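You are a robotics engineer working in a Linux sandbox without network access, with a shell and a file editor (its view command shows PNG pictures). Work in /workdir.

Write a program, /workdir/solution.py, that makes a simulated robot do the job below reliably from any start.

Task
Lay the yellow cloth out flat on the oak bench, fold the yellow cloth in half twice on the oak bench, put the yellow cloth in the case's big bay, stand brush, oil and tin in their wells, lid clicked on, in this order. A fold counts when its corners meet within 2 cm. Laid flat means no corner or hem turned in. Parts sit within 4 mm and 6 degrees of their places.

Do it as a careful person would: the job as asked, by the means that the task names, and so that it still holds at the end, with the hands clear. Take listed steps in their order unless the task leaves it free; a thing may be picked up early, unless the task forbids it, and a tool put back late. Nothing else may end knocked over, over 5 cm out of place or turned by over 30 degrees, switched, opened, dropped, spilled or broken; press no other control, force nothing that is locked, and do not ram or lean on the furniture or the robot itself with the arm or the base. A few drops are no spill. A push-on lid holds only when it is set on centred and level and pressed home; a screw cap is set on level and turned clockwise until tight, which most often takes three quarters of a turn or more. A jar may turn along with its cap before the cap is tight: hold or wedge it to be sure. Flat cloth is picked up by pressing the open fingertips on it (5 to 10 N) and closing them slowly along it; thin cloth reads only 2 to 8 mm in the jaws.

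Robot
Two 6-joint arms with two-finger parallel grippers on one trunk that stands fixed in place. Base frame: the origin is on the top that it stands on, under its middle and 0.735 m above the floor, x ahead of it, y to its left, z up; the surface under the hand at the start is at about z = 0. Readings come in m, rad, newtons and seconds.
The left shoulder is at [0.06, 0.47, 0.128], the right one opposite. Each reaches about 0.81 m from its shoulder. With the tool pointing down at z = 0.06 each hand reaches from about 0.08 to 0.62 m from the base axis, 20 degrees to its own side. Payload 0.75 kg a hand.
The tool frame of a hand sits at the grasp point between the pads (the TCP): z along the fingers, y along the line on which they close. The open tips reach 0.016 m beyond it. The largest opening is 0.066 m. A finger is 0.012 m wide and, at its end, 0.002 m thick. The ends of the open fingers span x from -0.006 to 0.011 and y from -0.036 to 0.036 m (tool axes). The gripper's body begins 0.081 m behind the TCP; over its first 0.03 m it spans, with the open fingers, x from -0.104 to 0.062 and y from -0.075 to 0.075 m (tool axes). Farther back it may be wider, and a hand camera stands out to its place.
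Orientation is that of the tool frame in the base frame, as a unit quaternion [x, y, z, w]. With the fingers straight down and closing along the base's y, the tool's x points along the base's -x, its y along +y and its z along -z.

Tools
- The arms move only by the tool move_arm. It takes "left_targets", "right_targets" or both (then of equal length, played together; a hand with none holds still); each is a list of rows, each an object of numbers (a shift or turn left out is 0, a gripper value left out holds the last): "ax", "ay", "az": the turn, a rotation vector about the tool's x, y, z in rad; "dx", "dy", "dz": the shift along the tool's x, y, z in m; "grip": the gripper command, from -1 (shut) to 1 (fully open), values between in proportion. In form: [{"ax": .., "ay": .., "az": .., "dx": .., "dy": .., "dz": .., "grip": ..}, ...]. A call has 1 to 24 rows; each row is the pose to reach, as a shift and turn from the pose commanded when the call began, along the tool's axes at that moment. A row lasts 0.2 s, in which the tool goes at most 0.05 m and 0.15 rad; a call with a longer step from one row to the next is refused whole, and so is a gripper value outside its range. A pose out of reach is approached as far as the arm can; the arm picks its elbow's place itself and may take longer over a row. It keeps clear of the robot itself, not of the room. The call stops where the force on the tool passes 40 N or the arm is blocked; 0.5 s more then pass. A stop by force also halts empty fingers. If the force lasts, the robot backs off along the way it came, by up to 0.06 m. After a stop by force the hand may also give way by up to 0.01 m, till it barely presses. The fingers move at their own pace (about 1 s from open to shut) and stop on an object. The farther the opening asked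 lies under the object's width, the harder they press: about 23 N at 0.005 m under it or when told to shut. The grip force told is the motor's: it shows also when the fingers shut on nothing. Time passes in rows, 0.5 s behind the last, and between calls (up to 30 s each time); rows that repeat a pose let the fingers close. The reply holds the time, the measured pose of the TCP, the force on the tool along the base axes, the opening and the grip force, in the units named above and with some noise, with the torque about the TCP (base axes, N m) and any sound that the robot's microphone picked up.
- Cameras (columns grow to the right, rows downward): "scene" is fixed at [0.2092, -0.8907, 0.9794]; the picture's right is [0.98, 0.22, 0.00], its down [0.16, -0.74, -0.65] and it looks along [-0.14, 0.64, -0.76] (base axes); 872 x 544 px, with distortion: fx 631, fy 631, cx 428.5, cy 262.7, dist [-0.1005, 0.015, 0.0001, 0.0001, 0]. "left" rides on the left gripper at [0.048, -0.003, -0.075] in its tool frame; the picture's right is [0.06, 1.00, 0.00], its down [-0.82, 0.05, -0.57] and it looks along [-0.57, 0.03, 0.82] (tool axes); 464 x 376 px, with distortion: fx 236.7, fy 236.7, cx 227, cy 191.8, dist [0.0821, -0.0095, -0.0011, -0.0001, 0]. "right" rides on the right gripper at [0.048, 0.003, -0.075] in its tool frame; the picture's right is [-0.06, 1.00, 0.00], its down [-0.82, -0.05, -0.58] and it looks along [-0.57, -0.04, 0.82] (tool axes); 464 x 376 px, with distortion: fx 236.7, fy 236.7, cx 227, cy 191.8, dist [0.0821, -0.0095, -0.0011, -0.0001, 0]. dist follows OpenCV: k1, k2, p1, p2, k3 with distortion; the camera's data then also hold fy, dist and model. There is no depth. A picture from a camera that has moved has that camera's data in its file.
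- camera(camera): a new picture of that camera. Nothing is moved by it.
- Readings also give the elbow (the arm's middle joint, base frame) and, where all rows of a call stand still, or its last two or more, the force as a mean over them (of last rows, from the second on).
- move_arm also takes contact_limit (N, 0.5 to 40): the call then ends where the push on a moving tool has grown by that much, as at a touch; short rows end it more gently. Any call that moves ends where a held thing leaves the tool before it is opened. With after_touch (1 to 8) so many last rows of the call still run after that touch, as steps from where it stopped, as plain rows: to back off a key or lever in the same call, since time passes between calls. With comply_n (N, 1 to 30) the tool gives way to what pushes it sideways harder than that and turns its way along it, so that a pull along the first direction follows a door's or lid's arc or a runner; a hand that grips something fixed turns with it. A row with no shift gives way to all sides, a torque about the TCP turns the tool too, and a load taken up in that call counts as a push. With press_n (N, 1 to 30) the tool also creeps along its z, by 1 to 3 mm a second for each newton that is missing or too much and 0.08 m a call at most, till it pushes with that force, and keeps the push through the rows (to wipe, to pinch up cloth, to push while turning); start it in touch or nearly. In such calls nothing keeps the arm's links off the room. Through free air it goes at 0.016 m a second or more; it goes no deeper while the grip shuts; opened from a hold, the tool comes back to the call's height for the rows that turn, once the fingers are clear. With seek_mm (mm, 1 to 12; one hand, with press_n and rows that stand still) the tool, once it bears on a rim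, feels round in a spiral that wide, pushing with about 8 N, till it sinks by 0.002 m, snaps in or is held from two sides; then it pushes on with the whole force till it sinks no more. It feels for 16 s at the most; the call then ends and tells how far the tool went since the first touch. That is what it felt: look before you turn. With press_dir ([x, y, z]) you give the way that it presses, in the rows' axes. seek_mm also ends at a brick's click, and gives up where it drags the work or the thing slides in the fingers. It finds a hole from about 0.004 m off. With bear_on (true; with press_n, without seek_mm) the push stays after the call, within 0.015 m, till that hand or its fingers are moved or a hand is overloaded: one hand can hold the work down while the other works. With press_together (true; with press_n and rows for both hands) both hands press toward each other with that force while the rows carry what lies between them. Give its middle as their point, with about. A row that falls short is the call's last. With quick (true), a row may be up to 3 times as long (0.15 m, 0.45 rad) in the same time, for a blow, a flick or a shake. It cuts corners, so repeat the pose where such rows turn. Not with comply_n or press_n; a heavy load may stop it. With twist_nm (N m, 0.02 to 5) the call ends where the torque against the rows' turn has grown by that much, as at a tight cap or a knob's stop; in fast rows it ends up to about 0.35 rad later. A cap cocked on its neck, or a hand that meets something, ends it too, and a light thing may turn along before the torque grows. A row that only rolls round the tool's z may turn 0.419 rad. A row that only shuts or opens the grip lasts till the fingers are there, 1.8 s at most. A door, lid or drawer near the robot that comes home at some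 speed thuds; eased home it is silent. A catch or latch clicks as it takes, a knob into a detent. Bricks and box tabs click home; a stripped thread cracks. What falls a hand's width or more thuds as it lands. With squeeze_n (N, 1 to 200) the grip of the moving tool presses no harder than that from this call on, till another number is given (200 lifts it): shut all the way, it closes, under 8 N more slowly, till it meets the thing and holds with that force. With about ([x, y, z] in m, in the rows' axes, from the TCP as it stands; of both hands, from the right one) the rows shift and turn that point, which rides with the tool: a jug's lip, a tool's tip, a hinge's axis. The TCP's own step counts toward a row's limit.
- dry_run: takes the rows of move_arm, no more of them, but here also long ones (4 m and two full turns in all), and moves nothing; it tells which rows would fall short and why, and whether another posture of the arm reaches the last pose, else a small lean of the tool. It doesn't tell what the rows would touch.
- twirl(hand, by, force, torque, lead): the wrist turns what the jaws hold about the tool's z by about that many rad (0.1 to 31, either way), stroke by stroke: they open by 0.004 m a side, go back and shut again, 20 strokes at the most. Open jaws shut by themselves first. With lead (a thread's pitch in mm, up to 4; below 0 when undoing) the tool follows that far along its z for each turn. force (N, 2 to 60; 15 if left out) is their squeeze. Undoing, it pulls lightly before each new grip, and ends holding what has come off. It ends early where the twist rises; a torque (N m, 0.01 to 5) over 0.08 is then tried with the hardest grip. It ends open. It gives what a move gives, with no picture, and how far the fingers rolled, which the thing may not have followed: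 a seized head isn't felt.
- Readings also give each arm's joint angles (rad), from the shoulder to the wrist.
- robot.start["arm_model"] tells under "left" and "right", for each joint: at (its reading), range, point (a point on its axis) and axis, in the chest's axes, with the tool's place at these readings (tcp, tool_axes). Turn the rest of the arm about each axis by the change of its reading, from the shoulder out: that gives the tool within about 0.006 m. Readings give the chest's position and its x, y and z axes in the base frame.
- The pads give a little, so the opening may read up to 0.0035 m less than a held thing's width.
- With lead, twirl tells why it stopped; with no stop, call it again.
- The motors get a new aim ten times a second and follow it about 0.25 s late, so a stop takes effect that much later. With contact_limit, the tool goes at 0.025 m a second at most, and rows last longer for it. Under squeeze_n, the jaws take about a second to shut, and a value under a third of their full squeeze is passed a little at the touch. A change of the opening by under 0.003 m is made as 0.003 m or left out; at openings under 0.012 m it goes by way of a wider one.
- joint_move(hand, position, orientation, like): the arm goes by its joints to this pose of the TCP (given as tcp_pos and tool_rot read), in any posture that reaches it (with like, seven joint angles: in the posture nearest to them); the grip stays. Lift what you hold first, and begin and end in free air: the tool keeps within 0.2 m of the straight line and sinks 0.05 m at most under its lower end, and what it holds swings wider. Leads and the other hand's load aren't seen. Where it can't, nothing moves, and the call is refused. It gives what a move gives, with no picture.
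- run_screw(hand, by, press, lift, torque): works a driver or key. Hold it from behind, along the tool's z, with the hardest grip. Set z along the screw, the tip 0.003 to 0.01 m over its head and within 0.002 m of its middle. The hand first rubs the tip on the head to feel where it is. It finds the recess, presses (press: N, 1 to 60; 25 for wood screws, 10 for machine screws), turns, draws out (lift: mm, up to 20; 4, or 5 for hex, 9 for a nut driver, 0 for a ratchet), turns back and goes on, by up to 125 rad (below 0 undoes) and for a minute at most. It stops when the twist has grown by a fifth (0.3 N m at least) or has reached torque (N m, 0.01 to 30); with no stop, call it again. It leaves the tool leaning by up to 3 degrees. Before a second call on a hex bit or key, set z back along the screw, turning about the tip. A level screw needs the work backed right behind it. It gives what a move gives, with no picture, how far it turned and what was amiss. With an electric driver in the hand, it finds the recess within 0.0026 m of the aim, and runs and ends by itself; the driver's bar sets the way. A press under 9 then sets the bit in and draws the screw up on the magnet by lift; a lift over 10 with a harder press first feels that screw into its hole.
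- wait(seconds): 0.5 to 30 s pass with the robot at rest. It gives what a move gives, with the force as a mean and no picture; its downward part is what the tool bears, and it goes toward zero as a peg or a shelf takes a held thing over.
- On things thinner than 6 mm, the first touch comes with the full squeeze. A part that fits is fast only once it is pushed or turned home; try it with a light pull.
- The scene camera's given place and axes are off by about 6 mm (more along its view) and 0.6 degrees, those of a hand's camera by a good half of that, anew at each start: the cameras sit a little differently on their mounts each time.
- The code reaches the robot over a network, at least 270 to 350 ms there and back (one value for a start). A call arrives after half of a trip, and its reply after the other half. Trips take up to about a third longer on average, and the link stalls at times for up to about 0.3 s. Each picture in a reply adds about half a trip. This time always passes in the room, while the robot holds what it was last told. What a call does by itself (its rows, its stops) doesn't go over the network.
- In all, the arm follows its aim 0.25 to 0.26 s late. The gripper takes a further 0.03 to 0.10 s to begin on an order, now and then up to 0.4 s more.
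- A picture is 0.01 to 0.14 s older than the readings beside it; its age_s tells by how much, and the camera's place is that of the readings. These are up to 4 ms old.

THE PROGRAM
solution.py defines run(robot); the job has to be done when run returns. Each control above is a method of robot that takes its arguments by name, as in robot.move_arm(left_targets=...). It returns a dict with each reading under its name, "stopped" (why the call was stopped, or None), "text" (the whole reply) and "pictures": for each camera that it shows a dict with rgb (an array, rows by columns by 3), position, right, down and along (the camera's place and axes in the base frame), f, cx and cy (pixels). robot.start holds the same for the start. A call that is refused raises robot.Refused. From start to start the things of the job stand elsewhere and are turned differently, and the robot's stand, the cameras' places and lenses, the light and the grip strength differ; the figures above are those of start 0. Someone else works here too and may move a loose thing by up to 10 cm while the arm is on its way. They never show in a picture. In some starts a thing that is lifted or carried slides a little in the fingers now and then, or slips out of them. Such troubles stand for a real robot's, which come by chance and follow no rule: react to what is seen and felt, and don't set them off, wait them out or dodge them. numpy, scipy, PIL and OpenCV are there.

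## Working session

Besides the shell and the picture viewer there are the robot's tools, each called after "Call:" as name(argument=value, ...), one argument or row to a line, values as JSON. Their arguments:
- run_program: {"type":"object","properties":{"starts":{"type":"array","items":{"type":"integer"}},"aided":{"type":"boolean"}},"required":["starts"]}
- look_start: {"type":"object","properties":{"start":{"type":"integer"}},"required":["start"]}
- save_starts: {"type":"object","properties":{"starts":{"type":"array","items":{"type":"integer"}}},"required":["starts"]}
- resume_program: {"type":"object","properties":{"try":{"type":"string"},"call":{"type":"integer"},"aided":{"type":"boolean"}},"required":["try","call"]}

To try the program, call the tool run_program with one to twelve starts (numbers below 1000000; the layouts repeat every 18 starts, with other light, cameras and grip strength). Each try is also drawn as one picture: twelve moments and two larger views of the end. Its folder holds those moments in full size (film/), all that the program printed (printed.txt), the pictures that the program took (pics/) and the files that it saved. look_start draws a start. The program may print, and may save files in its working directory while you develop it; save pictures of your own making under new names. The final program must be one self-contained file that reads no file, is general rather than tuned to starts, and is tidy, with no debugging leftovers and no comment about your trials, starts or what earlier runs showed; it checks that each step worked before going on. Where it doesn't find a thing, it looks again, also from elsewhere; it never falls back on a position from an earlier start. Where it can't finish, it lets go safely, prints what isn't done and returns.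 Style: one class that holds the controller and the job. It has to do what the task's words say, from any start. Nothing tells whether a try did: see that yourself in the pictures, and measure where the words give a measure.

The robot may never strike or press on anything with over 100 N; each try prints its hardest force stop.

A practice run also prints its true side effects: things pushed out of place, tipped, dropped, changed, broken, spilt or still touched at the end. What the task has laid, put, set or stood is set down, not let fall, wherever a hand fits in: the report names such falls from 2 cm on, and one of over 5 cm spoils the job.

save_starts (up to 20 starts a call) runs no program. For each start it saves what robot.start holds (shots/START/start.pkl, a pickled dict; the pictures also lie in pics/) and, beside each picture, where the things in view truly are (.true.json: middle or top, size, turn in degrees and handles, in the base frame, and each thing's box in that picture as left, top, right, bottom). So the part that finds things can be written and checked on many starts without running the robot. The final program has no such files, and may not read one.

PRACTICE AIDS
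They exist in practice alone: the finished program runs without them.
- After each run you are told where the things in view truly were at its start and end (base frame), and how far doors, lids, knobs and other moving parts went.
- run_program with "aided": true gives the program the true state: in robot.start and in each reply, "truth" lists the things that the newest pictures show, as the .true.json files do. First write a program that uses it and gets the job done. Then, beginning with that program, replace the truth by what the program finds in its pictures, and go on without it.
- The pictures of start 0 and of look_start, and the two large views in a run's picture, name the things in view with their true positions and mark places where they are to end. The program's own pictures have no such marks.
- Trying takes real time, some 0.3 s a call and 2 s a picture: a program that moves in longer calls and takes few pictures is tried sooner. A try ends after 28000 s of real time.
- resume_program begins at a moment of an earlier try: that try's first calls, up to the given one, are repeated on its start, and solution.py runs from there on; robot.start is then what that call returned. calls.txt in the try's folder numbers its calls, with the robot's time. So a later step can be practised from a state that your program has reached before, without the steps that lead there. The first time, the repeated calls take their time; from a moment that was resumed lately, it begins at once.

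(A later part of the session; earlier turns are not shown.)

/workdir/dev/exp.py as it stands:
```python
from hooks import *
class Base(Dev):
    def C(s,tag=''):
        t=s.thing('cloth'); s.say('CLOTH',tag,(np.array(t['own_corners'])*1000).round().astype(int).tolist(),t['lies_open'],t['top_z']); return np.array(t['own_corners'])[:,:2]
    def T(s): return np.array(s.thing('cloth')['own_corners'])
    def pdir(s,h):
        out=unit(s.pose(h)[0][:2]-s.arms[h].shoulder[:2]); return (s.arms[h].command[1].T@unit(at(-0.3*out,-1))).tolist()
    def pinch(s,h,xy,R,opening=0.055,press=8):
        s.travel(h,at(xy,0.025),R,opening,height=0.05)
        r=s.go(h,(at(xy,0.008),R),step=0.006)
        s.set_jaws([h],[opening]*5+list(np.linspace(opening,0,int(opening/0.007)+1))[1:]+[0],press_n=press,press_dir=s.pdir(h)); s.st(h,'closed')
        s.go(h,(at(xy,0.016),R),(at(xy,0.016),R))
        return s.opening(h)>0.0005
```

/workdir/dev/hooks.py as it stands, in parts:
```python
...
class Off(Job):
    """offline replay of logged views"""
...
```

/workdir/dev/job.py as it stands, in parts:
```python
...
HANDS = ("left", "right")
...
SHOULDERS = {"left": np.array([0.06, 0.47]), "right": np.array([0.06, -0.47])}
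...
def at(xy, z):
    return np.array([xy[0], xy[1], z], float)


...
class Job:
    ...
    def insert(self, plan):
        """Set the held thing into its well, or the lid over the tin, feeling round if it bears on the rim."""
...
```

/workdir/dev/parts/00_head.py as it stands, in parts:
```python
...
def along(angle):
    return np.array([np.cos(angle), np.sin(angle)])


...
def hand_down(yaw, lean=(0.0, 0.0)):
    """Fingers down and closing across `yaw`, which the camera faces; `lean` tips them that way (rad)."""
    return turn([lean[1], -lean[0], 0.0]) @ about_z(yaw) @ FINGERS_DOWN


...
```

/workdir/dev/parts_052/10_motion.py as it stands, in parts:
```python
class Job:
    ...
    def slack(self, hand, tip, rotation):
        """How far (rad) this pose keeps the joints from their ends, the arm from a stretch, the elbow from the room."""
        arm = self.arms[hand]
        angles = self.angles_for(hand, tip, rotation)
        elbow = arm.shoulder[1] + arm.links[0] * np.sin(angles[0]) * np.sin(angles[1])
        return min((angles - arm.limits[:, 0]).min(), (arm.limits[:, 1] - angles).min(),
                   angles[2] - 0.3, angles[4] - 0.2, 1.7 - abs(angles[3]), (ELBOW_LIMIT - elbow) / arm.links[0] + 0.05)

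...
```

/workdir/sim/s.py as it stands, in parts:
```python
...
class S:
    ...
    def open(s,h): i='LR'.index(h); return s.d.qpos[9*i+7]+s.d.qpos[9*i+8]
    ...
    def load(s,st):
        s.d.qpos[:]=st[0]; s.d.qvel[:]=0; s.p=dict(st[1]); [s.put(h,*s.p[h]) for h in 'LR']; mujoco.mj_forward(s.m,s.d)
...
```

```bash
cd /workdir/dev; cat hooks.py exp4.py exp5.py exp6.py; cat /workdir/solution.py
```

```text
import sys,time,pickle,copy,traceback,os; sys.path.insert(0,'/workdir/dev')
from job import *
import job as J
np.set_printoptions(precision=4, suppress=True, linewidth=170)
class Dev(Job):
    """logging wrapper: log.txt, log.pkl (views), checkpoints ck_<call>.pkl"""
    def __init__(s,robot,resume=None):
        if resume:
            s.__dict__.update(pickle.load(open(resume,'rb'))); s.robot=robot
            if 'left_tcp_pos' in robot.start: s.reading=robot.start
        else:
            s.n=0; s.truth=robot.start.get('truth'); s.start0=robot.start; Job.__init__(s,robot)
        s.views=[]; s.t0=time.time(); s.f=open('log.txt','w',buffering=1); s.tag=''
    def say(s,*a): print(f"[{s.n} t={s.reading['clock']:.0f} rt={time.time()-s.t0:.0f}]",*a,file=s.f)
    def note(s,*a): s.say(*a)
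    def call(s,control,**k):
        s.n+=1; r=Job.call(s,control,**k)
        if r.get('truth'): s.truth=r['truth']
        if control!='camera':
            ex=[l[:150] for l in r['text'].split('\n') if l and not l.startswith(('left_','right_','chest','clock','stops so far','left joints','right joints'))]
            if ex: s.say('   !',ex)
        return r
    def thing(s,name):
        for t in s.truth or []:
            if t['name'].endswith(name): return t
    def look(s,camera):
        v=Job.look(s,camera); cl=s.thing('cloth')
        e={k:x for k,x in v.__dict__.items() if k in('camera','dist','lens','given','angles','opening','pos','rot','tool')}
        e.update(png=cv2.imencode('.png',v.rgb)[1],tag=s.tag or sys._getframe(1).f_code.co_name,truth=s.truth,n=s.n); s.views.append(e)
        s.say(f'  pic {len(s.views)-1} {camera} {e["tag"]}',(cl['own_corners'],cl['lies_open']) if cl else ''); s.tag=''
        return v
    def pic(s,camera,tag=''): s.tag=tag or '-'; return s.look(camera)
    def st(s,h,tag=''):
        r=s.reading; p=s.pose(h)[0]; s.say(tag,h,p,'off',((p-s.arms[h].goal[0])*1e3).round(1),'F',r[h+'_force'],'open',r[h+'_opening'],r[h+'_grip_force'])
    def cal(s):
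        """cached calibration"""
        import hashlib
        key=hashlib.md5(np.round(s.start0['pictures']['scene']['position'],4).tobytes()+np.round(s.start0['left_tcp_pos'],2).tobytes()).hexdigest()[:8]
        f=f'/workdir/cache/{key}.pkl'
        if os.path.exists(f):
            s.__dict__.update(pickle.load(open(f,'rb')))
            for h in HANDS: s.sync(h)
            s.park(*HANDS)
        else:
            s.calibrate()
            s.say([(x.view.camera[0],len(x.points),round(float(np.sqrt(np.mean(s.misfit(x,s.case,None)**2))),1)) for x in s.sightings if x.thing=='case'])
            for x in s.sightings:
                for k in ('rgb','light','redness','yellowness','case_red','robot'): x.view.__dict__.pop(k,None)
            pickle.dump({k:getattr(s,k) for k in ('errors','case','wood','sightings')},open(f,'wb'))
            s.park(*HANDS)
        s.say('case',s.case); [s.say(k,(v*1e3).round(0)) for k,v in s.errors.items()]
    def state(s):
        d={k:v for k,v in s.__dict__.items() if k not in('robot','views','f','t0')}
        return d
    def ck(s,tag=''):
        pickle.dump(s.state(),open(f'ck_{s.n}.pkl','wb')); s.say('CHECKPOINT',tag,s.n)
    def finish(s):
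        d=s.state(); d['sightings']=[]
        pickle.dump(dict(views=s.views,state=d),open('log.pkl','wb')); s.say('END')
def launch(cls,robot,resume=None):
    s=cls(robot,resume)
    try: s.work()
    except Exception: traceback.print_exc(file=s.f); print(traceback.format_exc().strip().split("\n")[-1][:100])
    finally: s.finish()
class Off(Job):
    """offline replay of logged views"""
    def __init__(s,run):
        L=pickle.load(open(f'/workdir/runs/{run}/log.pkl','rb')); s.__dict__.update(L['state']); s.L=L['views']
    def note(s,*a): print(*a)
    def view(s,i,relocate=True):
        e=s.L[i]; v=SimpleNamespace(**e); v.rgb=cv2.imdecode(e['png'],1)
        if relocate: s.locate(v,s.errors[v.camera])
        s.colour(v); return v
    def thing(s,name,i=None):
        for e in (s.L if i is None else [s.L[i]]):
            for t in e['truth'] or []:
                if t['name'].endswith(name): return t
from exp import *
import re
def here(): return int(re.search(r'start(\d+)',os.getcwd()).group(1)) if 'start' in os.getcwd() else -1
FULL={'brush':'brush','oil':'bottle','tin':'wax tin','lid':'lid'}
mm=lambda a:np.round(np.asarray(a)*1e3).astype(int).tolist()
class M(Dev):
    C=Base.C; T=Base.T
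    def __init__(s,*a):
        Dev.__init__(s,*a); s.maps=[]; s.i0=0
    def gaps(s,tag):
        T=s.T(); s.C(tag); s.say('GAPS',tag,[(i,j,int(norm(T[i]-T[j])*1e3)) for i,j in combinations(range(4),2) if norm(T[i]-T[j])<0.12])
    def roll_log(s,hands,tag):
        for h in hands:
            t,r=s.pose(h); s.say('ROLL',tag,h,(t*1e3).round(1),'rise %.0f'%(r[2,1]*1e3),'Fz',s.reading[h+'_force'][2],'T %.2f'%(np.array(s.reading[h+'_wrist_torque'])@r[:,0]),s.opening(h))
        s.C(tag)
    def survey_cloth(s,*a,**k):
        s.i0=len(s.views); return Dev.survey_cloth(s,*a,**k)
    def state_log(s,cl,b,seen,made):
        s.gaps('survey'); s.say('STATE seen',seen,'made',made,'area',round(cl.area,4),'open',s.thing('cloth')['lies_open'],b and (mm(b.sides),mm(b.bulge),mm(b.blunt),b.points.round(1).tolist()))
        s.maps.append(dict(views=range(s.i0,len(s.views)),tips=None,truth=s.T(),tag=f'{seen}')); s.made=made; s.ck('survey')
    def tr(s,name):
        t=s.thing(FULL[name])
        if t: s.__dict__.setdefault('last',{})[name]=t
        return s.last[name]
    def tt(s,name,hand,goal=None):
        t=s.tr(name); f=at(t['centre'],t['foot_top_z'][0]); tip,R=s.pose(hand)
        s.say('   TRUE',name,(f*1e3).round(),'tilt',t['tilt'],'model-true',((tip+R@s.held-f)*1e3).round(1),'' if goal is None else ('true-goal',((f-goal)*1e3).round(1)))
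    def true_feet(s):
        for n in THINGS:
            try: t=s.tr(n); s.feet[n]=at(t['centre'],0)
            except Exception: s.say('no truth',n)
class N(M):
    def old(s,run,n):
        o=Off(run); m=[m for m in o.maps if o.L[m['views'][-1]]['n']==n][0]
        cl=s.map_cloth([o.view(i) for i in m['views']],0.003+LAYER*(s.made or 0)); return cl,s.fit_box(cl)
    def slow_pinch(s,hand,bite,force=8,stages=(0.0,.3,.55,.8,1.0)):
        s.travel(hand, at(bite.spot, 0.0) - 0.06 * bite.rotation[:, 2], bite.rotation, OPEN, height=0.09)
        s.aim_bite(bite, s.sight_tip(hand,bite), bite.layers)
        spot, rotation, opening = bite.spot, bite.rotation, bite.opening
        s.go(hand, *[(at(spot, z), rotation, opening) for z in (0.035, 0.006 + LAYER * bite.layers)], step=0.008)
        last=0
        for st in stages:
            position, axes = s.arms[hand].command
            shares=np.zeros(4) if st==0 else np.linspace(last,st,4)[1:]
            s.send({hand: [(position + (share-last) * at(bite.grip - spot, 0.0), axes, (1 - share) * opening) for share in shares]}, press_n=force, press_dir=s.press_way(hand),bear_on=True)
            last=st; s.st(hand,f'stage {st}'); s.C(); s.pic(hand,f'{st}')
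        for z in (0.025,0.06,0.12):
            s.go(hand,(at(bite.grip+0.3*(z-.025)*along(bite.inward),z),rotation),step=0.02); s.C(f'z{z}'); s.pic(hand,f'z{z}')
    def edge_trial(s,hand,point,inward,sense,opening=0.06,outside=0.008,roll=0.06,force=8,pics=True,lift=0.09):
        tip=cloth_tip(np.array(point),inward,2,False,opening); tip.outside=outside
        b=s.plan_bite(hand,tip,sense); s.make_room(other(hand),(at(b.spot,.05),b.rotation))
        s.travel(hand, at(b.spot, 0.06), b.rotation, OPEN, height=0.09)
        s.aim_bite(b, s.sight_tip(hand,b), 2)
        R=hand_down(b.yaw,b.tilt*along(b.yaw)+roll*along(inward)); s.C('before')
        s.go(hand, *[(at(b.spot, z), R, opening) for z in (0.035, 0.008)], step=0.008)
        position, axes = s.arms[hand].command
        shares = np.r_[np.zeros(4), np.linspace(0, 1, int(opening / 0.007) + 1), np.ones(3)]
        s.send({hand: [(position + share * at(b.grip - b.spot, 0.0), axes, (1 - share) * opening) for share in shares]}, press_n=force, press_dir=s.press_way(hand))
        s.st(hand,f'closed tilt {b.tilt} grip {mm(b.grip)}'); s.C('closed'); pics and s.pic(hand,'closed')
        g=s.pose(hand)[0][:2]
        s.go(hand,(at(g,0.025),R),(at(g+0.025*along(inward),lift),R),step=0.015); s.C('up'); s.pic(hand,'up')
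        s.go(hand,(at(g,0.025),R),(at(g,0.01),R),step=0.015)
        s.go(hand,(at(g-0.012*along(inward),0.01),R,0.024),(at(g-0.02*along(inward),0.02),R,0.024),(at(g-0.04*along(inward),0.035),R,0.024),(at(g-0.04*along(inward),0.06),R,OPEN),step=0.006); s.C('released')
        pics and s.pic(hand,'rel')
    def watch(s,target,tip=(.37,.0,.07),hand='left'):
        tip=np.array(tip); best=max(((min(s.slack(hand,tip,R),.3)-.1*abs(d),R) for d in (0,.3,-.3,.6,-.6) for R in [hand_viewing(tip,np.array(target),heading(np.array(target)-tip)+np.pi+d)]),key=lambda e:e[0])
        best2=max(((min(s.slack(hand,tip,R),.3)-.1*abs(d),R) for d in (0,.3,-.3,.6,-.6) for R in [hand_viewing(tip,np.array(target),heading(np.array(target)-tip)+d)]),key=lambda e:e[0])
        R=best2[1] if best2[0]>0.03 else best[1]
        s.travel(hand,tip,R,OPEN,height=.1)
    def roll_pinch(s,hand,b,h,cap=0.015,force=8,stages=((0,.0),(0,.3),(.3,.6),(.6,1.)),eye='left'):
        s.travel(hand, at(b.spot, 0.06), b.rotation, OPEN, height=0.09)
        s.aim_bite(b, s.sight_tip(hand,b), b.layers); w=b.opening
        def P(share):
            roll=h/np.clip((1-share)*w,cap,w-b.outside-.006)
            return at(b.spot+share*(b.grip-b.spot),0), hand_down(b.yaw,b.tilt*along(b.yaw)+roll*along(b.inward))
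        s.go(hand, *[(at(b.spot, z), P(0)[1], w) for z in (0.035, 0.011)], step=0.008)
        for a,e in stages:
            position, axes = s.arms[hand].command; t0,R0=P(a)
            shares=np.r_[np.zeros(4*(a==0)),np.linspace(a,e,int((e-a)*w/.006)+2)[1:],np.ones(4*(e==1))]
            rows=[(position+(t-R@TIP)-(t0-R0@TIP),R@R0.T@axes,(1-k)*w) for k in shares for t,R in [P(k)]]
            s.send({hand:rows},press_n=force,press_dir=s.press_way(hand),**({'bear_on':True} if e<1 else {}))
            s.st(hand,f'stage {e}'); eye and s.pic(eye,f'{e}'); s.pic(hand,f'{e}')
        s.go(hand,(at(b.grip,0.02),b.rotation),(at(b.grip+0.01*along(b.inward),0.055),b.rotation),step=0.012); s.st(hand,'up'); s.C('up'); eye and s.pic(eye,'up'); s.pic(hand,'up')
from exp4 import *
class P(M):
    def tt(s,plan,tag):
        name=plan.name
        try: t=s.tr(name)
        except Exception: return s.say('no truth',name)
        f=at(t['centre'],t['foot_top_z'][0]); line=f'{tag} {name} true {mm(f)} tilt {t["tilt"]} model {mm(s.held_foot(plan))} open {s.opening(plan.hand)} F {s.reading[plan.hand+"_force"]}'
        c=s.thing('care case')
        if c and f[1]<-.15:
            cs=np.r_[c['centre'][:2],np.radians(c['yaw']+90)]
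            if name=='lid' and s.thing('wax tin'): g=np.array(s.thing('wax tin')['centre'])
            else: g=s.from_case([*WELLS[name if name!='lid' else 'tin'][:2],0],cs)
            line+=f' OFF {mm((f-g)[:2])} case {mm(cs[:2])},{c["yaw"]}'
        s.say(line)
    def rel(s,plan,foot,seen):
        if foot is None or seen is None or not s.truth: return
        try:
            t=s.tr(plan.name); c=s.thing('care case'); cs=np.r_[c['centre'][:2],np.radians(c['yaw']+90)]
            g=np.array(s.tr('tin')['centre']) if plan.name=='lid' else s.from_case([*WELLS[plan.name][:2],0],cs)
            e=((foot-seen)-(np.array(t['centre'])-g))[:2]; f=-unit(plan.last[:2,0])
            s.say('REL',plan.name,'measured-true fwd %.1f left %.1f'%(e@f*1e3,cross(f,e)*1e3),'dz',mm(foot[2]-t['foot_top_z'][0]),'tilt',t['tilt'])
        except Exception as x: s.say('rel?',repr(x))
    def things(s):
        for n in THINGS:
            t=s.thing(FULL[n]); s.say('  final',n,t and (mm(t['centre']),t['tilt'],t['foot_top_z']),'model',mm(s.feet.get(n,np.zeros(3))))
from exp5 import *
class Q(N):
    def fix(s):
        for k,v in dict(floor=dict.fromkeys(HANDS,0.),chance=np.random.default_rng(0),heard='',missed=[],heap=None,retry=False).items(): s.__dict__.setdefault(k,v)
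    def result(s,spot,z,tag):
        cl=s.survey_cloth(np.array(spot),z); box=s.fit_box(cl); s.state_log(cl,box,s.count_folds(cl,box),tag); return cl,box
import sys; sys.path.insert(0,'/workdir/dev')
from exp8 import *
class Exp(R8):
    def work(s):
        s.fix(); s.heap=None; s.C('start')
        P=np.array([.496,-.126]); inw=3*np.pi/4; u=along(inw); pin=P+.21*u
        R=s.upright('left',at(pin,0),-1.0,-.25*u)
        s.park('right'); s.travel('left',at(pin,.04),R,0.,height=.08); s.go('left',(at(pin,.008),R),step=.008)
        s.set_jaws(['left'],[0.]*6,press_n=12,press_dir=s.press_way('left'),bear_on=True); s.st('left','pin')
        h='right'; pt=P+.026*u
        for k,sq in enumerate((4,8)):
            tip=cloth_tip(pt,inw,1,False)
            b=s.plan_bite(h,tip,-1,s.pose('left')) or s.plan_bite(h,tip,1,s.pose('left'))
            if not s.pinch(h,b): return
            s.C('held'); s.pic(h,'held')
            s.set_jaws([h],[0.]*3,squeeze_n=sq); s.st(h,'soft')
            for d in (.015,.03,.04,.05,.06,.075,.09):
                s.go(h,(at(b.grip-d*u,.02+.1*d),b.rotation),step=.004,free=False); s.st(h,f'd{d}'); s.C(f'pull')
                if d in (.04,.06): s.pic(h,f'{d}')
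                if s.opening(h)<.0004 and d>.05: break
            s.set_jaws([h],[.02]*2,squeeze_n=200); s.go(h,(at(b.spot,.06),b.rotation,OPEN),step=.02); s.pic(h,'after'); s.C('after'); s.st('left')
            if norm(s.T()[1,:2]-pin)>.195: break
        s.ck('done')
def run(robot): launch(Exp,robot,'/workdir/runs/052_start1/ck_170.pkl')
```

```bash
cd /workdir/dev; cat parts_052/45_fold.py; cat parts/30_cloth_see.py; cat /workdir/runs/057_start13/solution.py
```

```text
    # ------------------------------------------------------------------ folding

    def plan_first_fold(self, box):
        """How the hands take the two far corners of the flat cloth, or None."""
        ends = [box.tips[np.argmax(box.tips @ [1, side])] for side in (1, -1)]
        inward = heading(ends[0] - ends[1]) + np.pi / 2
        plans = [(0.8 * (left + right), self.plan_bites([cloth_tip(ends[0], inward + np.pi / 4 + left),
                                                         cloth_tip(ends[1], inward - np.pi / 4 - right)], (1, -1)))
                 for left, right in product((0.0, 0.25, 0.5), repeat=2)]
        return min((plan for plan in plans if plan[1]), key=lambda plan: plan[0] + plan[1].cost, default=(0, None))[1]

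    def plan_second_fold(self, box):
        """How the hands take the right end of the folded strip, at its open corners and at its fold; or None."""
        far, near = (np.argmax(box.tips @ way) for way in ([1, -1], [-1, -1]))
        inward = heading(box.corners[far] - box.corners[near]) + np.pi / 2
        plans = [(0.8 * (left + right), self.plan_bites([cloth_tip(box.tips[far], inward + 0.65 + left, layers=2),
                                                         cloth_tip(box.tips[near], inward - 0.7 + right, layers=2)], (1, -1)))
                 for left, right in product((0.0, 0.2), (0.0, 0.25))]
        return min((plan for plan in plans if plan[1]), key=lambda plan: plan[0] + plan[1].cost, default=(0, None))[1]

    def corner_ahead(self, view, side, line, z):
        """The left (`side` 1) or right (-1) corner of the cloth that lies on the bench beyond x = `line`, or None."""
        cloth = self.map_cloth([view], z)
        if cloth is None or (cloth.outline[:, 0] > line).sum() < 30:
            return None
        reach = np.where(cloth.outline[:, 0] > line, cloth.outline @ [1.0, side], -np.inf)
        corner = cloth.outline[reach.argmax()]
        around = project(view, edge_ring(at(corner, z), 0.006, 12)[0])
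        seen = in_picture(view, around).all() and sample(view.robot, around).max() < 0.5
        angle = tip_angles(cloth.outline, 14)[reach.argmax()]
        self.note("corner", view.camera, side, corner, seen, angle)
        return corner if seen and angle < 2.5 else None

    def lay_lower_half(self, fold, yaws):
        """Draw the hanging cloth backwards over the bench; returns its trailing corners if they lie well."""
        looking = {"left": -fold.looking, "right": fold.looking}
        stages = [(0.37, 0.34, 0.0), (0.32, 0.3, 0.0), (0.25, 0.27, 0.0), (0.18, 0.25, 0.3), (0.09, 0.205, 0.7),
                  (0.0, 0.15, 1.0), (0.035, 0.14, 1.0)]
        self.move_pair(*[self.pair(np.add(fold.back, [x, 0.0]), fold.span, z,
                                   {hand: yaws[hand] + share * (looking[hand] - yaws[hand]) for hand in HANDS},
                                   lean=np.array([0.2 * share, 0.0])) for x, z, share in stages], step=0.02)
        self.call("wait", seconds=0.5)
        views = [self.look(hand) for hand in HANDS]
        self.gaps('half')
        sighted = [[self.corner_ahead(view, side, fold.back[0] + 0.1, LAYER * fold.layers) for view in views[::side]]
                   for side in (1, -1)]
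        for left, right in product(*sighted):
            if left is not None and right is not None and abs(norm(left - right) - fold.width) < 0.025:
                return np.array([left, right])
        return None

    def took_all(self, bites):
        """Raise the pinched edge to see that no layer stays on the bench; if one does, put the edge back."""
        left, right = bites.left, bites.right
        middle, yaws = (left.grip + right.grip) / 2, {"left": left.yaw, "right": right.yaw}
        span, angle = norm(left.grip - right.grip), heading(left.grip - right.grip)
        inward = along(angle + np.pi / 2)
        self.move_pair(self.pair(middle + 0.025 * inward, span, 0.06, yaws, angle), step=0.015)
        self.C("raised")
        if self.holds_cloth(*HANDS) and not self.left_behind("left", left) and not self.left_behind("right", right):
            return True
        self.move_pair(*[self.pair(middle, span, z, yaws, angle) for z in (0.03, 0.012)], step=0.015)
        self.let_go_flat(left.layers, -inward, CORNER_SPOTS)
        return False

    def fold(self, fold, bites):
        """Hang the cloth from an edge, lay its lower half down backwards and its upper half forwards onto it.

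        Returns the corners beneath, which the held ones were put on, or None.
        """
        if not self.take(bites):
            return None
        if fold.layers > 1 and not self.took_all(bites):
            return None
        swing = wrap(np.pi / 2 - heading(bites.left.grip - bites.right.grip))
        yaws = {"left": bites.left.yaw + swing, "right": bites.right.yaw + swing}
        self.hang(bites, np.add(fold.back, [0.3, 0.0]), fold.span, yaws)
        self.gaps('hang')
        for tries_left in (2, 1, 0):
            corners = self.lay_lower_half(fold, yaws)
            if corners is not None or not tries_left or not self.holds_cloth(*HANDS):
                break
            self.move_pair(*[self.pair(np.add(fold.back, [x, 0.0]), fold.span, z, yaws) for x, z in ((0.12, 0.28), (0.25, 0.35))])
        if corners is None or not self.holds_cloth(*HANDS):
            self.move_pair(self.pair(np.add(fold.back, [0.0, 0.0]), fold.span, 0.012, yaws), step=0.02)
            self.let_go(*HANDS)
            return None
        angle = heading(corners[0] - corners[1])
        forward = along(angle - np.pi / 2)
        start = np.add(fold.back, [0.035, 0.0])
        target = corners[0] - fold.inset[0] * forward - (fold.inset[1] + fold.span / 2) * along(angle)
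        turned = {hand: yaw + angle - np.pi / 2 for hand, yaw in yaws.items()}
        self.move_pair(*[self.pair(start + share * (target - start), fold.span, z, turned,
                                   np.pi / 2 + min(1, 2 * share) * (angle - np.pi / 2))
                         for share, z in ((0.35, 0.125), (0.6, 0.1), (0.82, 0.06), (0.96, 0.03))], step=0.02)
        self.move_pair(self.pair(target, fold.span, 0.008 + 2 * LAYER * fold.layers, turned, angle), step=0.01)
        self.gaps('down'); self.st('left'); self.st('right')
        held = self.holds_cloth(*HANDS)
        self.let_go_flat(2 * fold.layers, forward, CORNER_SPOTS)
        self.gaps('folded')
        return corners if held else None

    def count_folds(self, cloth, box):
        """How often the cloth lies folded, going by its outline; None unless it is flat or neatly folded."""
        if box is None:
            return None
        short, long = sorted((box.sides[::2], box.sides[1::2]), key=sum)
        if short.min() > 0.29 and cloth.area > 0.089 and box.bulge < 0.012:
            return 0 if (box.blunt < np.where(box.points < 2.05, 0.028, 0.016)).all() else None
        if long.min() > 0.29 and 0.135 < short.min() and short.max() < 0.175 and box.bulge < 0.014:
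            return 1
        if box.sides.min() > 0.13 and box.sides.max() < 0.185 and box.bulge < 0.02:
            return 2
        return None

    def pack_cloth(self):
        """Lay the cloth flat, fold it twice and put it in the bay, starting over where a step has gone wrong."""
        made, spot = None, None
        for _ in range(ROUNDS):
            cloth = self.survey_cloth(spot, 0.003 + LAYER * (made or 0))
            box = self.fit_box(cloth)
            seen = self.count_folds(cloth, box)
            self.state_log(cloth, box, seen, made)
            made = seen if seen in (0, made) else None
            if made == 2:
                self.find_case()
                if self.stow(box):
                    if self.lies_in_bay():
                        return
                    made, spot = None, None
                continue
            bites = None if made is None else (self.plan_first_fold, self.plan_second_fold)[made](box)
            if bites:
                made += self.fold(FOLDS[made], bites) is not None
                self.last_round = SimpleNamespace(points=[np.add(FOLDS[0].back, [0.05, y]) for y in (-0.15, 0.15)], edge=True, area=1.0)
                spot = np.add(FOLDS[made == 2].back, [0.11, 0.0])
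                continue
            plan = self.choose_spread(cloth)
            self.maps[-1]["tips"] = plan and plan.tips
            if plan is None or self.ground(np.c_[cloth.outline, 0 * cloth.outline[:, 0]]).mean() > 0.3 * CASE_BLOCK:
                self.fetch(cloth)
            else:
                self.spread(cloth, plan)
            made, spot = None, CLOTH_SPOT
        raise Unfinished("the cloth could not be laid flat, folded and put in the bay")

    def stow(self, box):
        """Draw the folded cloth by the middle of its right edge over the case's wall into the bay; says whether it took it."""
        hand = "right"
        far, near = (box.corners[np.argmax(box.corners @ way)] for way in ([1, -1], [-1, -1]))
        inward = heading(far - near) + np.pi / 2
        bite = self.plan_bite(hand, cloth_tip((far + near) / 2, inward, layers=4, pointed=False), -1)
        self.park("left")
        if bite is None or not self.pinch(hand, bite):
            self.let_go(hand)
            return False
        self.go(hand, (at(bite.grip + 0.015 * along(inward), 0.055), bite.rotation), step=0.015)
        self.gaps('raised')
        self.left_behind(hand, bite)
        start, goal = bite.grip, self.from_case(BAY_MIDDLE + [0.0, -0.045, 0.0])[:2]
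        swing = wrap(self.case[2] + np.pi / 2 - inward)
        tips = [(at(start + [min(1, 2 * share), share] * (goal - start), z), min(1, 2 * share))
                for share, z in ((0.1, 0.06), (0.5, 0.06), (0.75, 0.055), (0.92, 0.04), (1.0, 0.02))]
        self.go(hand, *[(tip, self.upright(hand, tip, bite.yaw + share * swing)) for tip, share in tips], step=0.012)
        self.gaps('in')
        self.let_go(hand)
        self.gaps('bay')
        return True

    def lies_in_bay(self):
        """Look whether the cloth lies folded between the bay's walls."""
        cloth = self.map_cloth([self.find_case()], 0.012)
        if cloth is None:
            return False
        local = (cloth.outline - self.case[:2]) @ about_z(self.case[2])[:2, :2]
        box = self.fit_box(cloth)
        self.state_log(cloth, box, self.count_folds(cloth, box), 'bay')
        self.note("bay margin", (BAY_HALF - np.abs(local - BAY_MIDDLE[:2]).max(0)))
        return (np.abs(local - BAY_MIDDLE[:2]) < BAY_HALF).all() and self.count_folds(cloth, box) == 2
    # ------------------------------------------------------------------ seeing the cloth

    def map_cloth(self, views, z=0.003):
        """The cloth's outline from above, as these views show it, or None."""
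        points = grid(*MAP_RANGE, 0.001, z)
        total, weights, close = (np.zeros(points.shape[:2], np.float32) for _ in range(3))
        for view in views:
            pixels = project(view, points)
            rays = view.pos - points
            steep = rays[..., 2] / norm(rays)
            seen = in_picture(view, pixels) & (sample(view.robot, pixels) < 0.5) & (rays @ view.rot[:, 2] < 0)
            weight = seen * steep**8 / rays[..., 2] ** 3
            total += weight * sample(view.yellowness - view.redness, pixels)
            weights += weight
            if view.camera in HANDS:
                close = np.maximum(close, seen * steep)
        yellow = total / (weights + 1e-9)
        count, labels = cv2.connectedComponents(cv2.morphologyEx((yellow > 0.34).astype(np.uint8), cv2.MORPH_OPEN, disc(1)))
        strong = np.bincount(labels[yellow > 0.55], minlength=count)
        strong[0] = 0
        if strong.max() < 3000:
            return None
        parts = np.isin(labels, np.flatnonzero((strong > 150) & (strong > 0.4 * np.bincount(labels.ravel()))))
        joined = cv2.morphologyEx((parts | (labels == strong.argmax())).astype(np.uint8), cv2.MORPH_CLOSE, disc(3))
        border = max(cv2.findContours(joined, cv2.RETR_EXTERNAL, cv2.CHAIN_APPROX_NONE)[0], key=cv2.contourArea)
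        mask = cv2.fillPoly(np.zeros_like(joined), [border], 1)
        outline = resample(gaussian_filter1d(map_points(border[:, 0, ::-1]), 1.2, axis=0, mode="wrap"))
        area = cross(outline, np.roll(outline, -1, 0)).sum() / 2
        rim = cv2.morphologyEx(mask, cv2.MORPH_GRADIENT, disc(8))
        return SimpleNamespace(outline=outline if area > 0 else outline[::-1], area=abs(area), mask=mask, views=views,
                               middle=map_points(np.argwhere(mask).mean(0)), unseen=rim & (close < 0.8))

    def look_down(self, hand, spot, height):
        """A view of a spot from above it; the other hand makes room."""
        tip = at(spot, height)
        toward = heading(spot - SHOULDERS[hand])
        choices = [(tip - at(back * along(toward), 0.0), toward + shift) for back in np.arange(0.0, 0.25, 0.03)
                   for shift in (0.0, 0.8, -0.8)]
        poses = [(point, hand_viewing(point, at(spot, 0.0), yaw)) for point, yaw in choices]
        pose = next((pose for pose in poses if self.slack(hand, *pose) > 0.05 and room_gap(*pose) > 0.01), None)
        if pose is None:
            return None
        self.make_room(other(hand), pose)
        self.travel(hand, *pose, OPEN)
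        return self.look(hand)

    def make_room(self, hand, pose):
        """Park this hand if it is near a pose that the other one is to take."""
        if hands_gap(self.pose(hand), pose) < 0.12 or norm(self.pose(hand)[0][:2] - pose[0][:2]) < 0.3:
            self.park(hand)

    def survey_cloth(self, spot=None, z=0.003):
        """Map the cloth, looking down on it until all of its outline is seen."""
        views = [self.look("scene")]
        cloth = self.map_cloth(views, z)
        spots = [cloth.middle] if spot is None and cloth else [] if spot is None else [spot]
        spots += [CLOTH_SPOT + [0.0, y] for y in (0.0, 0.2, -0.2)]
        for _ in range(6):
            hand = "left" if spots[0][1] > -0.03 else "right"
            view = self.look_down(hand, spots.pop(0), 0.27)
            views += [view] if view else []
            cloth = self.map_cloth(views, z)
            if cloth:
                count, _, stats, middles = cv2.connectedComponentsWithStats(cloth.unseen)
                if count == 1 or stats[1:, 4].max() < 150:
                    break
                spots = [map_points(middles[1 + stats[1:, 4].argmax(), ::-1])]
            elif not spots:
                break
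        if cloth is None:
            raise Unfinished("the cloth was not found")
        return cloth

    def cloth_tips(self, cloth):
        """Tips of the outline: place, way inward, and how much each looks like a true corner."""
        outline = cloth.outline
        fine, middle, coarse = (tip_angles(outline, reach) for reach in (7, 15, 30))
        blend = fine + middle + 0.5 * coarse
        tips = []
        for k in np.flatnonzero((blend == minimum_filter1d(blend, 41, mode="wrap")) & (middle < 2.6)):
            ahead, behind = (unit(outline[(k + step) % len(outline)] - outline[k]) for step in (28, -28))
            inward = heading(ahead) + coarse[k] / 2
            score = -2.0 * max(0, fine[k] - 1.8) - 1.5 * max(0, middle[k] - 1.75) - max(0, abs(coarse[k] - 1.55) - 0.25)
            tips.append(cloth_tip(outline[k], wrap(inward), pointed=middle[k] < 2.1, score=score))
        return tips

    def fit_box(self, cloth):
        """The outline as a four-sided figure: its corners, and how far the outline strays from it."""
        outline = cloth.outline
        corners = cv2.boxPoints(cv2.minAreaRect((outline * 1000).astype(np.float32))).astype(float) / 1000
        if cross(corners[1] - corners[0], corners[2] - corners[1]) < 0:
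            corners = corners[::-1]
        marks = [int(norm(outline - corner).argmin()) for corner in corners]
        lines, bulge = [], 0.0
        for start, end in zip(marks, np.roll(marks, -1)):
            side = np.roll(outline, -start, 0)[:(end - start) % len(outline)]
            if len(side) < 40:
                return None
            line = cv2.fitLine(side[12:-12].astype(np.float32), cv2.DIST_L1, 0, 1e-4, 1e-4).ravel().astype(float)
            lines.append((line[2:], line[:2]))
            bulge = max(bulge, np.abs(cross(line[:2], side[12:-12] - line[2:])).max())
        corners = np.array([p + d * cross(q - p, e) / (cross(d, e) + 1e-9)
                            for (p, d), (q, e) in zip(lines, lines[-1:] + lines[:-1])])
        return SimpleNamespace(corners=corners, tips=outline[marks], bulge=bulge,
                               sides=norm(np.roll(corners, -1, 0) - corners),
                               blunt=np.array([norm(outline - corner).min() for corner in corners]),
                               points=minimum_filter1d(tip_angles(outline, 10), 13, mode="wrap")[marks])

import sys; sys.path.insert(0,'/workdir/dev')
from exp6 import *
class Exp(Q):
    def work(s):
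        s.fix(); cl,box=s.old('040_start13',120); s.C('start')
        mid=box.corners.mean(0); sides=np.roll(box.corners,-1,0)-box.corners; e=unit(sides[box.sides.argmax()]); e*=np.sign(e[1])
        h='left'; yaw=heading(e)-np.pi/2; R=hand_down(yaw); p=mid+.025*along(yaw)
        s.park('right'); s.watch(at(mid+.03*e,.04),tip=(.44,-.08,.13),hand='right')
        s.travel(h,at(p,.05),R,.064,height=.09)
        def show(tag):
            t,r=s.pose(h); T=s.T(); s.say('ROLL',tag,(t*1e3).round(1),'rise %.1f'%(r[2,1]*1e3),'F',s.reading[h+'_force'],'T',s.reading[h+'_wrist_torque'][0],s.opening(h),mm(T[:,:2]@e))
        s.go(h,*[(at(p,z),R,.064) for z in (.035,.009)],step=.008); show('free')
        O=dict(press_n=20,bear_on=True)
        s.set_jaws([h],[.064]*7,press_dir=s.press_way(h),**O); show('pressed')
        for k in range(2): s.set_jaws([h],[.064]*6,press_dir=s.press_way(h),comply_n=1,**O); show('comply')
        W=np.linspace(.064,0,17)
        for k in range(4): s.set_jaws([h],list(W[4*k+1:4*k+5])+[W[4*k+4]]*(2 if k<3 else 5),press_dir=s.press_way(h),comply_n=1,**O); show('closing')
        s.sync(h) if 0 else 0
        s.go(h,*[(at(p,.025),R)]*3); s.st(h)
        for u,z in ((0,.06),(-.02,.11),(-.07,.16)):
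            s.go(h,(at(p+u*e,z),R),step=.015); s.C(f'z{z}'); s.pic('right',f'z{z}')
        for part in (((-.05,.15),(.01,.13)),((.06,.11),(.1,.08)),((.13,.045),(.15,.014))):
            s.go(h,*[(at(p+u*e,z),R) for u,z in part],step=.012); s.C('lay'); s.pic('right','lay')
        s.go(h,*[(at(p+u*e,z),R,.016) for u,z in ((.15,.014),(.15,.014),(.165,.018),(.185,.025),(.19,.06))],step=.008); s.C('rel'); s.pic('right','rel')
        s.result(p+.1*e,.007,2)
def run(robot): launch(Exp,robot,'/workdir/runs/040_start13/ck_120.pkl')
```

```bash
cd /workdir/dev; cat l.sh; grep -n "class Base" -A25 exp.py | head -50; for r in 048_start13; do ./l.sh $r | cut -c1-220 | head -60; done
```

```text
#!/bin/bash
# l.sh RUN [pattern to drop]
grep -v "stops so far.[^,]*,[^,]*$\|  pic \|CHECKPOINT" /workdir/runs/$1/log.txt | grep -v "${2:-zzzz}" | sed -E 's/ t=[0-9]+ rt=[0-9]+//; s/, /,/g; s/ +/ /g' | cut -c1-170
2:class Base(Dev):
3-    def C(s,tag=''):
4-        t=s.thing('cloth'); s.say('CLOTH',tag,(np.array(t['own_corners'])*1000).round().astype(int).tolist(),t['lies_open'],t['top_z']); return np.array(t['own_corners'])[:,:2]
5-    def T(s): return np.array(s.thing('cloth')['own_corners'])
6-    def pdir(s,h):
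7-        out=unit(s.pose(h)[0][:2]-s.arms[h].shoulder[:2]); return (s.arms[h].command[1].T@unit(at(-0.3*out,-1))).tolist()
8-    def pinch(s,h,xy,R,opening=0.055,press=8):
9-        s.travel(h,at(xy,0.025),R,opening,height=0.05)
10-        r=s.go(h,(at(xy,0.008),R),step=0.006)
11-        s.set_jaws([h],[opening]*5+list(np.linspace(opening,0,int(opening/0.007)+1))[1:]+[0],press_n=press,press_dir=s.pdir(h)); s.st(h,'closed')
12-        s.go(h,(at(xy,0.016),R),(at(xy,0.016),R))
13-        return s.opening(h)>0.0005
[154] sighted right [0. 0.]
[156] closed right [ 0.2444 -0.064 0.0055] off [ 3.4 25. -6.1] F [-1.6,-4.6,11.6] open 0.0022 32.8
[157] pinch right [ 0.241 -0.108] yaw 0.0 tilt 0.0 extra 0.0 True 0.0022
[158] CLOTH raised [[340,44,1],[326,51,9],[314,49,1],[320,45,4]] 0.22 0.075
[158] GAPS raised [(0,1,17),(0,2,26),(0,3,20),(1,2,14),(1,3,9),(2,3,7)]
[159] left behind right 1.0 0.0
[161] CLOTH in [[374,-214,6],[367,-207,18],[341,-197,6],[351,-214,8]] 0.25 0.052
[161] GAPS in [(0,1,15),(0,2,37),(0,3,23),(1,2,30),(1,3,20),(2,3,19)]
[163] CLOTH bay [[374,-214,6],[367,-207,18],[341,-197,6],[351,-214,7]] 0.27 0.038
[163] GAPS bay [(0,1,15),(0,2,37),(0,3,23),(1,2,30),(1,3,20),(2,3,19)]
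[165] END
```

```bash
cd /workdir/runs; for r in 052_start*; do echo == $r; grep -n -E "^\[.*\] +(C )?(raised|in|bay) " $r/log.txt | grep -v GAPS | head -0; grep -B12 -A1 "GAPS bay" $r/log.txt | grep -E "raised|\] +in |bay|closed|sighted|pinch" | cut -c1-200; done | head -90
```

```text
== 052_start1
== 052_start11
== 052_start12
[312 t=675 rt=1557] sighted right [-0.  1.]
[314 t=683 rt=1581] closed right [ 0.2587 -0.0442  0.0041] off [-3.5 25.  -7.5] F [-1.6, -6.1, 10.7] open 0.0032 9.0
[315 t=684 rt=1590] pinch right [ 0.2646 -0.0881] yaw 0.12 tilt 0.0 True 0.0028
[316 t=686 rt=1598] CLOTH raised [[337, 52, 1], [302, 101, 12], [309, 92, 2], [291, 87, 7]] 0.25 0.062
[316 t=686 rt=1598] GAPS raised [(0, 1, 61), (0, 2, 48), (0, 3, 58), (1, 2, 15), (1, 3, 18), (2, 3, 19)]
[321 t=698 rt=1663] CLOTH bay [[369, -235, 6], [325, -191, 34], [352, -200, 6], [329, -205, 10]] 0.29 0.037
[321 t=698 rt=1663] GAPS bay [(0, 1, 68), (0, 2, 38), (0, 3, 50), (1, 2, 39), (1, 3, 28), (2, 3, 23)]
== 052_start13
== 052_start14
== 052_start2
== 052_start3
== 052_start4
== 052_start5
== 052_start6
```

```bash
cd /workdir/dev; grep -n "FOLDS\|CORNER_SPOTS" -A2 parts_052/00_head.py; cat tq.py; ./l.sh 057_start13 | head -5; ./l.sh 059_start13 | head -4; cd ../runs; for r in 052_start*; do echo == $r; grep -E "GAPS (folded|survey)|pinch (left|right)" $r/log.txt | grep -B2 -A1 "GAPS folded" | sed -E 's/ t=[0-9]+ rt=[0-9]+//' | cut -c1-150; done | head -120
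```

```text
75:CORNER_SPOTS = ((0.004, 0.004), (0.016, 0.012))  # where a released corner is pressed flat, forward and outward of the pinch
76-# The folds: layers held, distance between the hands, where they turn back, the cloth's width, and how far the left hand ends
77-# behind and to the right of the corner beneath. The first fold leaves the upper layer a little to the left, because as the
--
79:FOLDS = (SimpleNamespace(layers=1, span=0.278, back=(0.145, 0.11), width=0.305, looking=1.35, inset=(0.025, 0.006)),
80-         SimpleNamespace(layers=2, span=0.114, back=(0.15, -0.035), width=0.15, looking=0.8, inset=(0.042, 0.015)))
81-
import sys; sys.path.insert(0,'/workdir/dev'); sys.path.insert(0,'/workdir')
from fake import *
import solution
os.chdir('/workdir/tmp')
E=solution.Exp
E.calibrate_on=lambda s,h,L:[s.aim(h,*x) for x in L]
E.cal=E.calibrate
E.ck=lambda s,t="":0
E.sight_tip=lambda s,h,b:b.point
import re
F=Fake(int(sys.argv[1]) if len(sys.argv)>1 else 13); m=re.search(r"'(/workdir/runs/.*pkl)'",open('/workdir/solution.py').read())
if m:
    r=pickle.load(open(m[1],'rb'))['reading']; F.r.update({k:v for k,v in r.items() if k not in('text','stopped','pictures')}); F.start.update(F.r)
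solution.run(F)
L=open('log.txt').read().split('\n'); print('\n'.join(l[:200] for l in L if 'tight' in l or 'Error' in l or 'File' in l or 'PLAN' in l)); print(L[-2])
[120] CLOTH start [[350,-64,1],[354,-50,6],[319,250,8],[330,246,1]] 0.5 0.017
[124] ROLL free [289.5 95.2 8.2] rise -3.0 F [1.9,-2.0,3.8] T 0.19 0.0633 [-97,-84,219,214]
[125] ROLL pressed [289.1 95.6 4.3] rise -23.5 F [-1.7,1.0,23.1] T 0.9 0.0631 [-97,-83,219,214]
[126] ROLL comply [288.9 96.3 4.1] rise -20.0 F [6.2,-9.1,24.3] T 0.93 0.0622 [-97,-83,219,214]
[127] ROLL comply [286.8 99.6 3.9] rise -8.1 F [6.8,-11.4,22.9] T 0.52 0.0619 [-95,-81,220,214]
[87] CLOTH start [[193,-110,1],[503,-99,9],[493,204,5],[182,202,5]] 0.98 0.009
[87] PLAN {'left': (array([0.334 ,0.1832]),-1.5375244441802596),'right': (array([ 0.3427,-0.0767]),1.6040682094095338)} True
[93] ROLL level left [334.7 180.2 3.5] rise -6 Fz 13.2 T -0.32 0.0616
[93] ROLL level right [345.2 -75.3 5.1] rise 3 Fz 15.6 T 0.11 0.0617
== 052_start1
== 052_start11
== 052_start12
[250] pinch left [0.5081 0.1703] yaw -0.81 tilt 0.0 True 0.0018
[256] pinch right [ 0.5076 -0.1159] yaw 0.76 tilt 0.0 True 0.0016
[269] GAPS folded [(0, 1, 8), (2, 3, 8)]
[277] GAPS survey [(0, 1, 8), (2, 3, 8)]
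[282] pinch left [ 0.3492 -0.0248] yaw -2.37 tilt 0.0 True 0.002
[288] pinch right [ 0.2215 -0.0437] yaw -0.58 tilt 0.0 True 0.002
[304] GAPS folded [(0, 1, 61), (0, 2, 50), (0, 3, 58), (1, 2, 14), (1, 3, 17), (2, 3, 18)]
[308] GAPS survey [(0, 1, 61), (0, 2, 50), (0, 3, 58), (1, 2, 14), (1, 3, 17), (2, 3, 18)]
== 052_start13
[236] pinch left [0.4862 0.1899] yaw -0.73 tilt 0.0 True 0.0015
[242] pinch right [ 0.5074 -0.0978] yaw 0.84 tilt 0.0 True 0.0017
[255] GAPS folded [(0, 3, 6), (1, 2, 9)]
[263] GAPS survey [(0, 3, 6), (1, 2, 9)]
[268] pinch left [ 0.3313 -0.0196] yaw -2.39 tilt 0.0 True 0.002
[275] pinch right [ 0.1952 -0.0413] yaw -0.6 tilt 0.0 True 0.002
[291] GAPS folded [(0, 1, 43), (0, 2, 41), (0, 3, 35), (1, 2, 37), (1, 3, 40), (2, 3, 9)]
[295] GAPS survey [(0, 1, 43), (0, 2, 41), (0, 3, 35), (1, 2, 37), (1, 3, 40), (2, 3, 9)]
--
[483] pinch left [0.4231 0.1704] yaw -0.8 tilt 0.0 True 0.0015
[489] pinch right [ 0.4196 -0.1334] yaw 0.77 tilt 0.0 True 0.0014
[502] GAPS folded [(0, 3, 11), (1, 2, 24)]
[512] GAPS survey [(0, 3, 11), (1, 2, 24)]
[517] pinch left [ 0.3431 -0.0442] yaw -2.44 tilt 0.15 True 0.0024
[523] pinch right [ 0.2112 -0.0525] yaw -0.65 tilt 0.0 True 0.0022
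[539] GAPS folded [(0, 1, 24), (0, 2, 27), (0, 3, 22), (1, 2, 25), (1, 3, 17), (2, 3, 38)]
== 052_start14
[158] pinch left [0.4325 0.202 ] yaw -0.77 tilt 0.0 True 0.0016
[164] pinch right [ 0.4406 -0.1057] yaw 0.8 tilt 0.0 True 0.0016
[177] GAPS folded [(0, 3, 9), (1, 2, 12)]
[187] GAPS survey [(0, 3, 9), (1, 2, 12)]
== 052_start2
[349] pinch left [0.489  0.2064] yaw -0.76 tilt 0.0 True 0.0018
[355] pinch right [ 0.498 -0.095] yaw 0.81 tilt 0.0 True 0.0018
[368] GAPS folded [(0, 1, 21), (2, 3, 30)]
[377] GAPS survey [(0, 1, 21), (2, 3, 30)]
== 052_start3
[160] pinch right [ 0.4005 -0.1544] yaw 0.66 tilt -0.45 False 0.0
[166] pinch right [ 0.398  -0.1513] yaw 0.66 tilt -0.45 True 0.0016
[179] GAPS folded [(0, 3, 5), (1, 2, 21)]
[185] GAPS survey [(0, 3, 5), (1, 2, 21)]
[190] pinch left [0.3462 0.002 ] yaw -2.38 tilt 0.0 True 0.0025
[196] pinch right [ 0.2252 -0.0217] yaw -0.59 tilt 0.0 True 0.002
[212] GAPS folded [(0, 1, 24), (0, 2, 12), (0, 3, 5), (1, 2, 22), (1, 3, 26), (2, 3, 15)]
[218] GAPS survey [(0, 1, 24), (0, 2, 12), (0, 3, 5), (1, 2, 22), (1, 3, 26), (2, 3, 15)]
== 052_start4
[429] pinch left [0.4958 0.2046] yaw -0.8 tilt 0.0 True 0.0017
[435] pinch right [ 0.4968 -0.1061] yaw 0.77 tilt 0.0 True 0.0017
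[448] GAPS folded [(0, 3, 11), (1, 2, 14)]
[457] GAPS survey [(0, 3, 11), (1, 2, 14)]
== 052_start5
== 052_start6
[493] pinch left [0.4845 0.2   ] yaw -0.76 tilt 0.0 True 0.0023
[499] pinch right [ 0.4988 -0.1023] yaw 0.81 tilt 0.0 True 0.0019
[512] GAPS folded [(0, 1, 16), (2, 3, 18)]
[518] GAPS survey [(0, 1, 16), (2, 3, 18)]
[523] pinch left [ 0.339  -0.0167] yaw -2.43 tilt 0.0 True 0.0023
[530] pinch right [ 0.2132 -0.0341] yaw -0.64 tilt 0.0 True 0.0025
[546] GAPS folded [(0, 1, 35), (0, 2, 17), (0, 3, 25), (1, 2, 31), (1, 3, 22), (2, 3, 20)]
```

```bash
cd /workdir/dev; cat > /tmp/r1.py <<'E'
import sys; sys.path.insert(0,'/workdir/dev')
from hooks import *
o=Off('040_start13')
o.feet={}; o.heap=None
for lean in (0,.15,.3,.45,.6,.8):
    out=[]
    for h in HANDS:
        sg=1 if h=='right' else -1
        d=along(sg*1.35)
        r=max(r for r in np.arange(.5,.8,.002) if o.slack(h,at(SHOULDERS[h]+r*d,0),hand_down(sg*.8,lean*d))>.05)
        r2=max(r for r in np.arange(.5,.8,.002) if o.slack(h,at(SHOULDERS[h]+r*d,0.1),hand_down(sg*.8,lean*d))>.05)
        out+=[round(r,3),round(r2,3)]
    print(lean,out)
print(o.arms['left'].limits, o.arms['left'].links, o.case)
import pickle,glob
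for f in sorted(glob.glob('/workdir/cache/*.pkl')): print(pickle.load(open(f,'rb'))['case'],end=' ')
E
python3 /tmp/r1.py; sed -n 1,60p parts/10_motion.py
```

```text
0 [np.float64(0.582), np.float64(0.56), np.float64(0.584), np.float64(0.56)]
0.15 [np.float64(0.616), np.float64(0.592), np.float64(0.616), np.float64(0.594)]
0.3 [np.float64(0.648), np.float64(0.626), np.float64(0.65), np.float64(0.628)]
0.45 [np.float64(0.68), np.float64(0.66), np.float64(0.68), np.float64(0.66)]
0.6 [np.float64(0.71), np.float64(0.692), np.float64(0.71), np.float64(0.694)]
0.8 [np.float64(0.744), np.float64(0.732), np.float64(0.746), np.float64(0.734)]
[[-3.0543  3.0543]
 [-1.6193  1.4176]
 [-0.161   2.9108]
 [-3.0543  3.0543]
 [-1.8326  2.1991]
 [-3.0543  3.0543]] (np.float64(0.30591453054734097), np.float64(0.3000204826341028), np.float64(0.19971001477141798)) [ 0.2371 -0.2865  0.0014]
[ 0.2364 -0.2893  0.0069] [ 0.2401 -0.2906  0.0009] [ 0.2433 -0.2943 -0.0054] [ 0.2423 -0.2894  0.0012] [ 0.2411 -0.2903 -0.0026] [ 0.24   -0.2881  0.0039] [ 0.2369 -0.2919 -0.0011] [ 0.2398 -0.2895 -0.0024] [ 0.2434 -0.296  -0.0068] [ 0.2371 -0.2865  0.0014] [ 0.2377 -0.2879  0.0047] [ 0.2374 -0.2886 -0.0026] [ 0.2421 -0.2897 -0.0015] [ 0.2431 -0.2944 -0.0024] [ 0.2363 -0.2946 -0.0144] [ 0.2411 -0.2907  0.0049] [ 0.2345 -0.291  -0.0076] [ 0.2352 -0.2885  0.0044] [ 0.241  -0.2871 -0.001 ] [ 0.2379 -0.2922 -0.0027] [ 0.2314 -0.2903  0.0002] class Job:
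    """The controller and the job."""

    def __init__(self, robot):
        self.robot = robot
        self.reading = robot.start
        self.arms = {hand: self.describe_arm(hand) for hand in HANDS}
        self.errors = {"left": np.zeros(15), "right": np.zeros(15), "scene": np.zeros(6)}
        self.sightings = []
        self.wood = {}
        self.case = None
        self.places = {}
        self.feet = {}
        self.packed = []
        self.heap = None
        self.retry = False
        self.heard = ""
        self.done = []
        self.missed = []
        self.chance = np.random.default_rng(0)
        self.last_round = SimpleNamespace(points=[], edge=False, area=0.0)
        self.floor = dict.fromkeys(HANDS, 0.0)

    # ------------------------------------------------------------------ kinematics

    def describe_arm(self, hand):
        """Link sizes, joint ranges, camera mount and command state of one arm."""
        model = self.robot.start["arm_model"][hand]
        points = np.array(model["point"])
        sense = np.sign(model["axis"][0][2])
        upper = points[3] - points[1]
        crank = np.arcsin(upper[:2] @ along(sense * model["at"][0]) / norm(upper)) - model["at"][1]
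        zero = np.array([0, crank, -crank, 0, 0, 0])
        position, rotation = self.read_tool(hand)
        picture = self.robot.start["pictures"][hand]
        camera_axes = np.column_stack([picture["right"], picture["down"], picture["along"]])
        return SimpleNamespace(
            shoulder=points[1] + self.robot.start["chest position"],
            links=(norm(upper), norm(points[5] - points[3]), norm(model["tcp"] - points[5])),
            signs=np.array([sense, 1, 1, sense, 1, sense]),
            zero=zero,
            limits=np.array(model["range"])[[0, 1, 3, 4, 5, 6]] + zero[:, None],
            mount=(rotation.T @ (picture["position"] - position), turn(turn_of(rotation.T @ camera_axes))),
            command=(position, rotation),
            drift=np.zeros(6),
            goal=None,
        )

    def read_tool(self, hand):
        rotation = Rotation.from_quat(self.reading[f"{hand}_tool_rot"]).as_matrix()
        return np.array(self.reading[f"{hand}_tcp_pos"]), rotation

    def forward(self, hand, angles):
        """TCP pose at these joint angles."""
        arm = self.arms[hand]
        waist = about_z(angles[0])
        upper, fore = waist @ about_y(angles[1]), waist @ about_y(angles[1] + angles[2])
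        tool = fore @ about_z(angles[3]) @ about_y(angles[4]) @ about_z(angles[5])
        return arm.shoulder + np.column_stack([upper[:, 2], fore[:, 2], tool[:, 2]]) @ arm.links, tool
```

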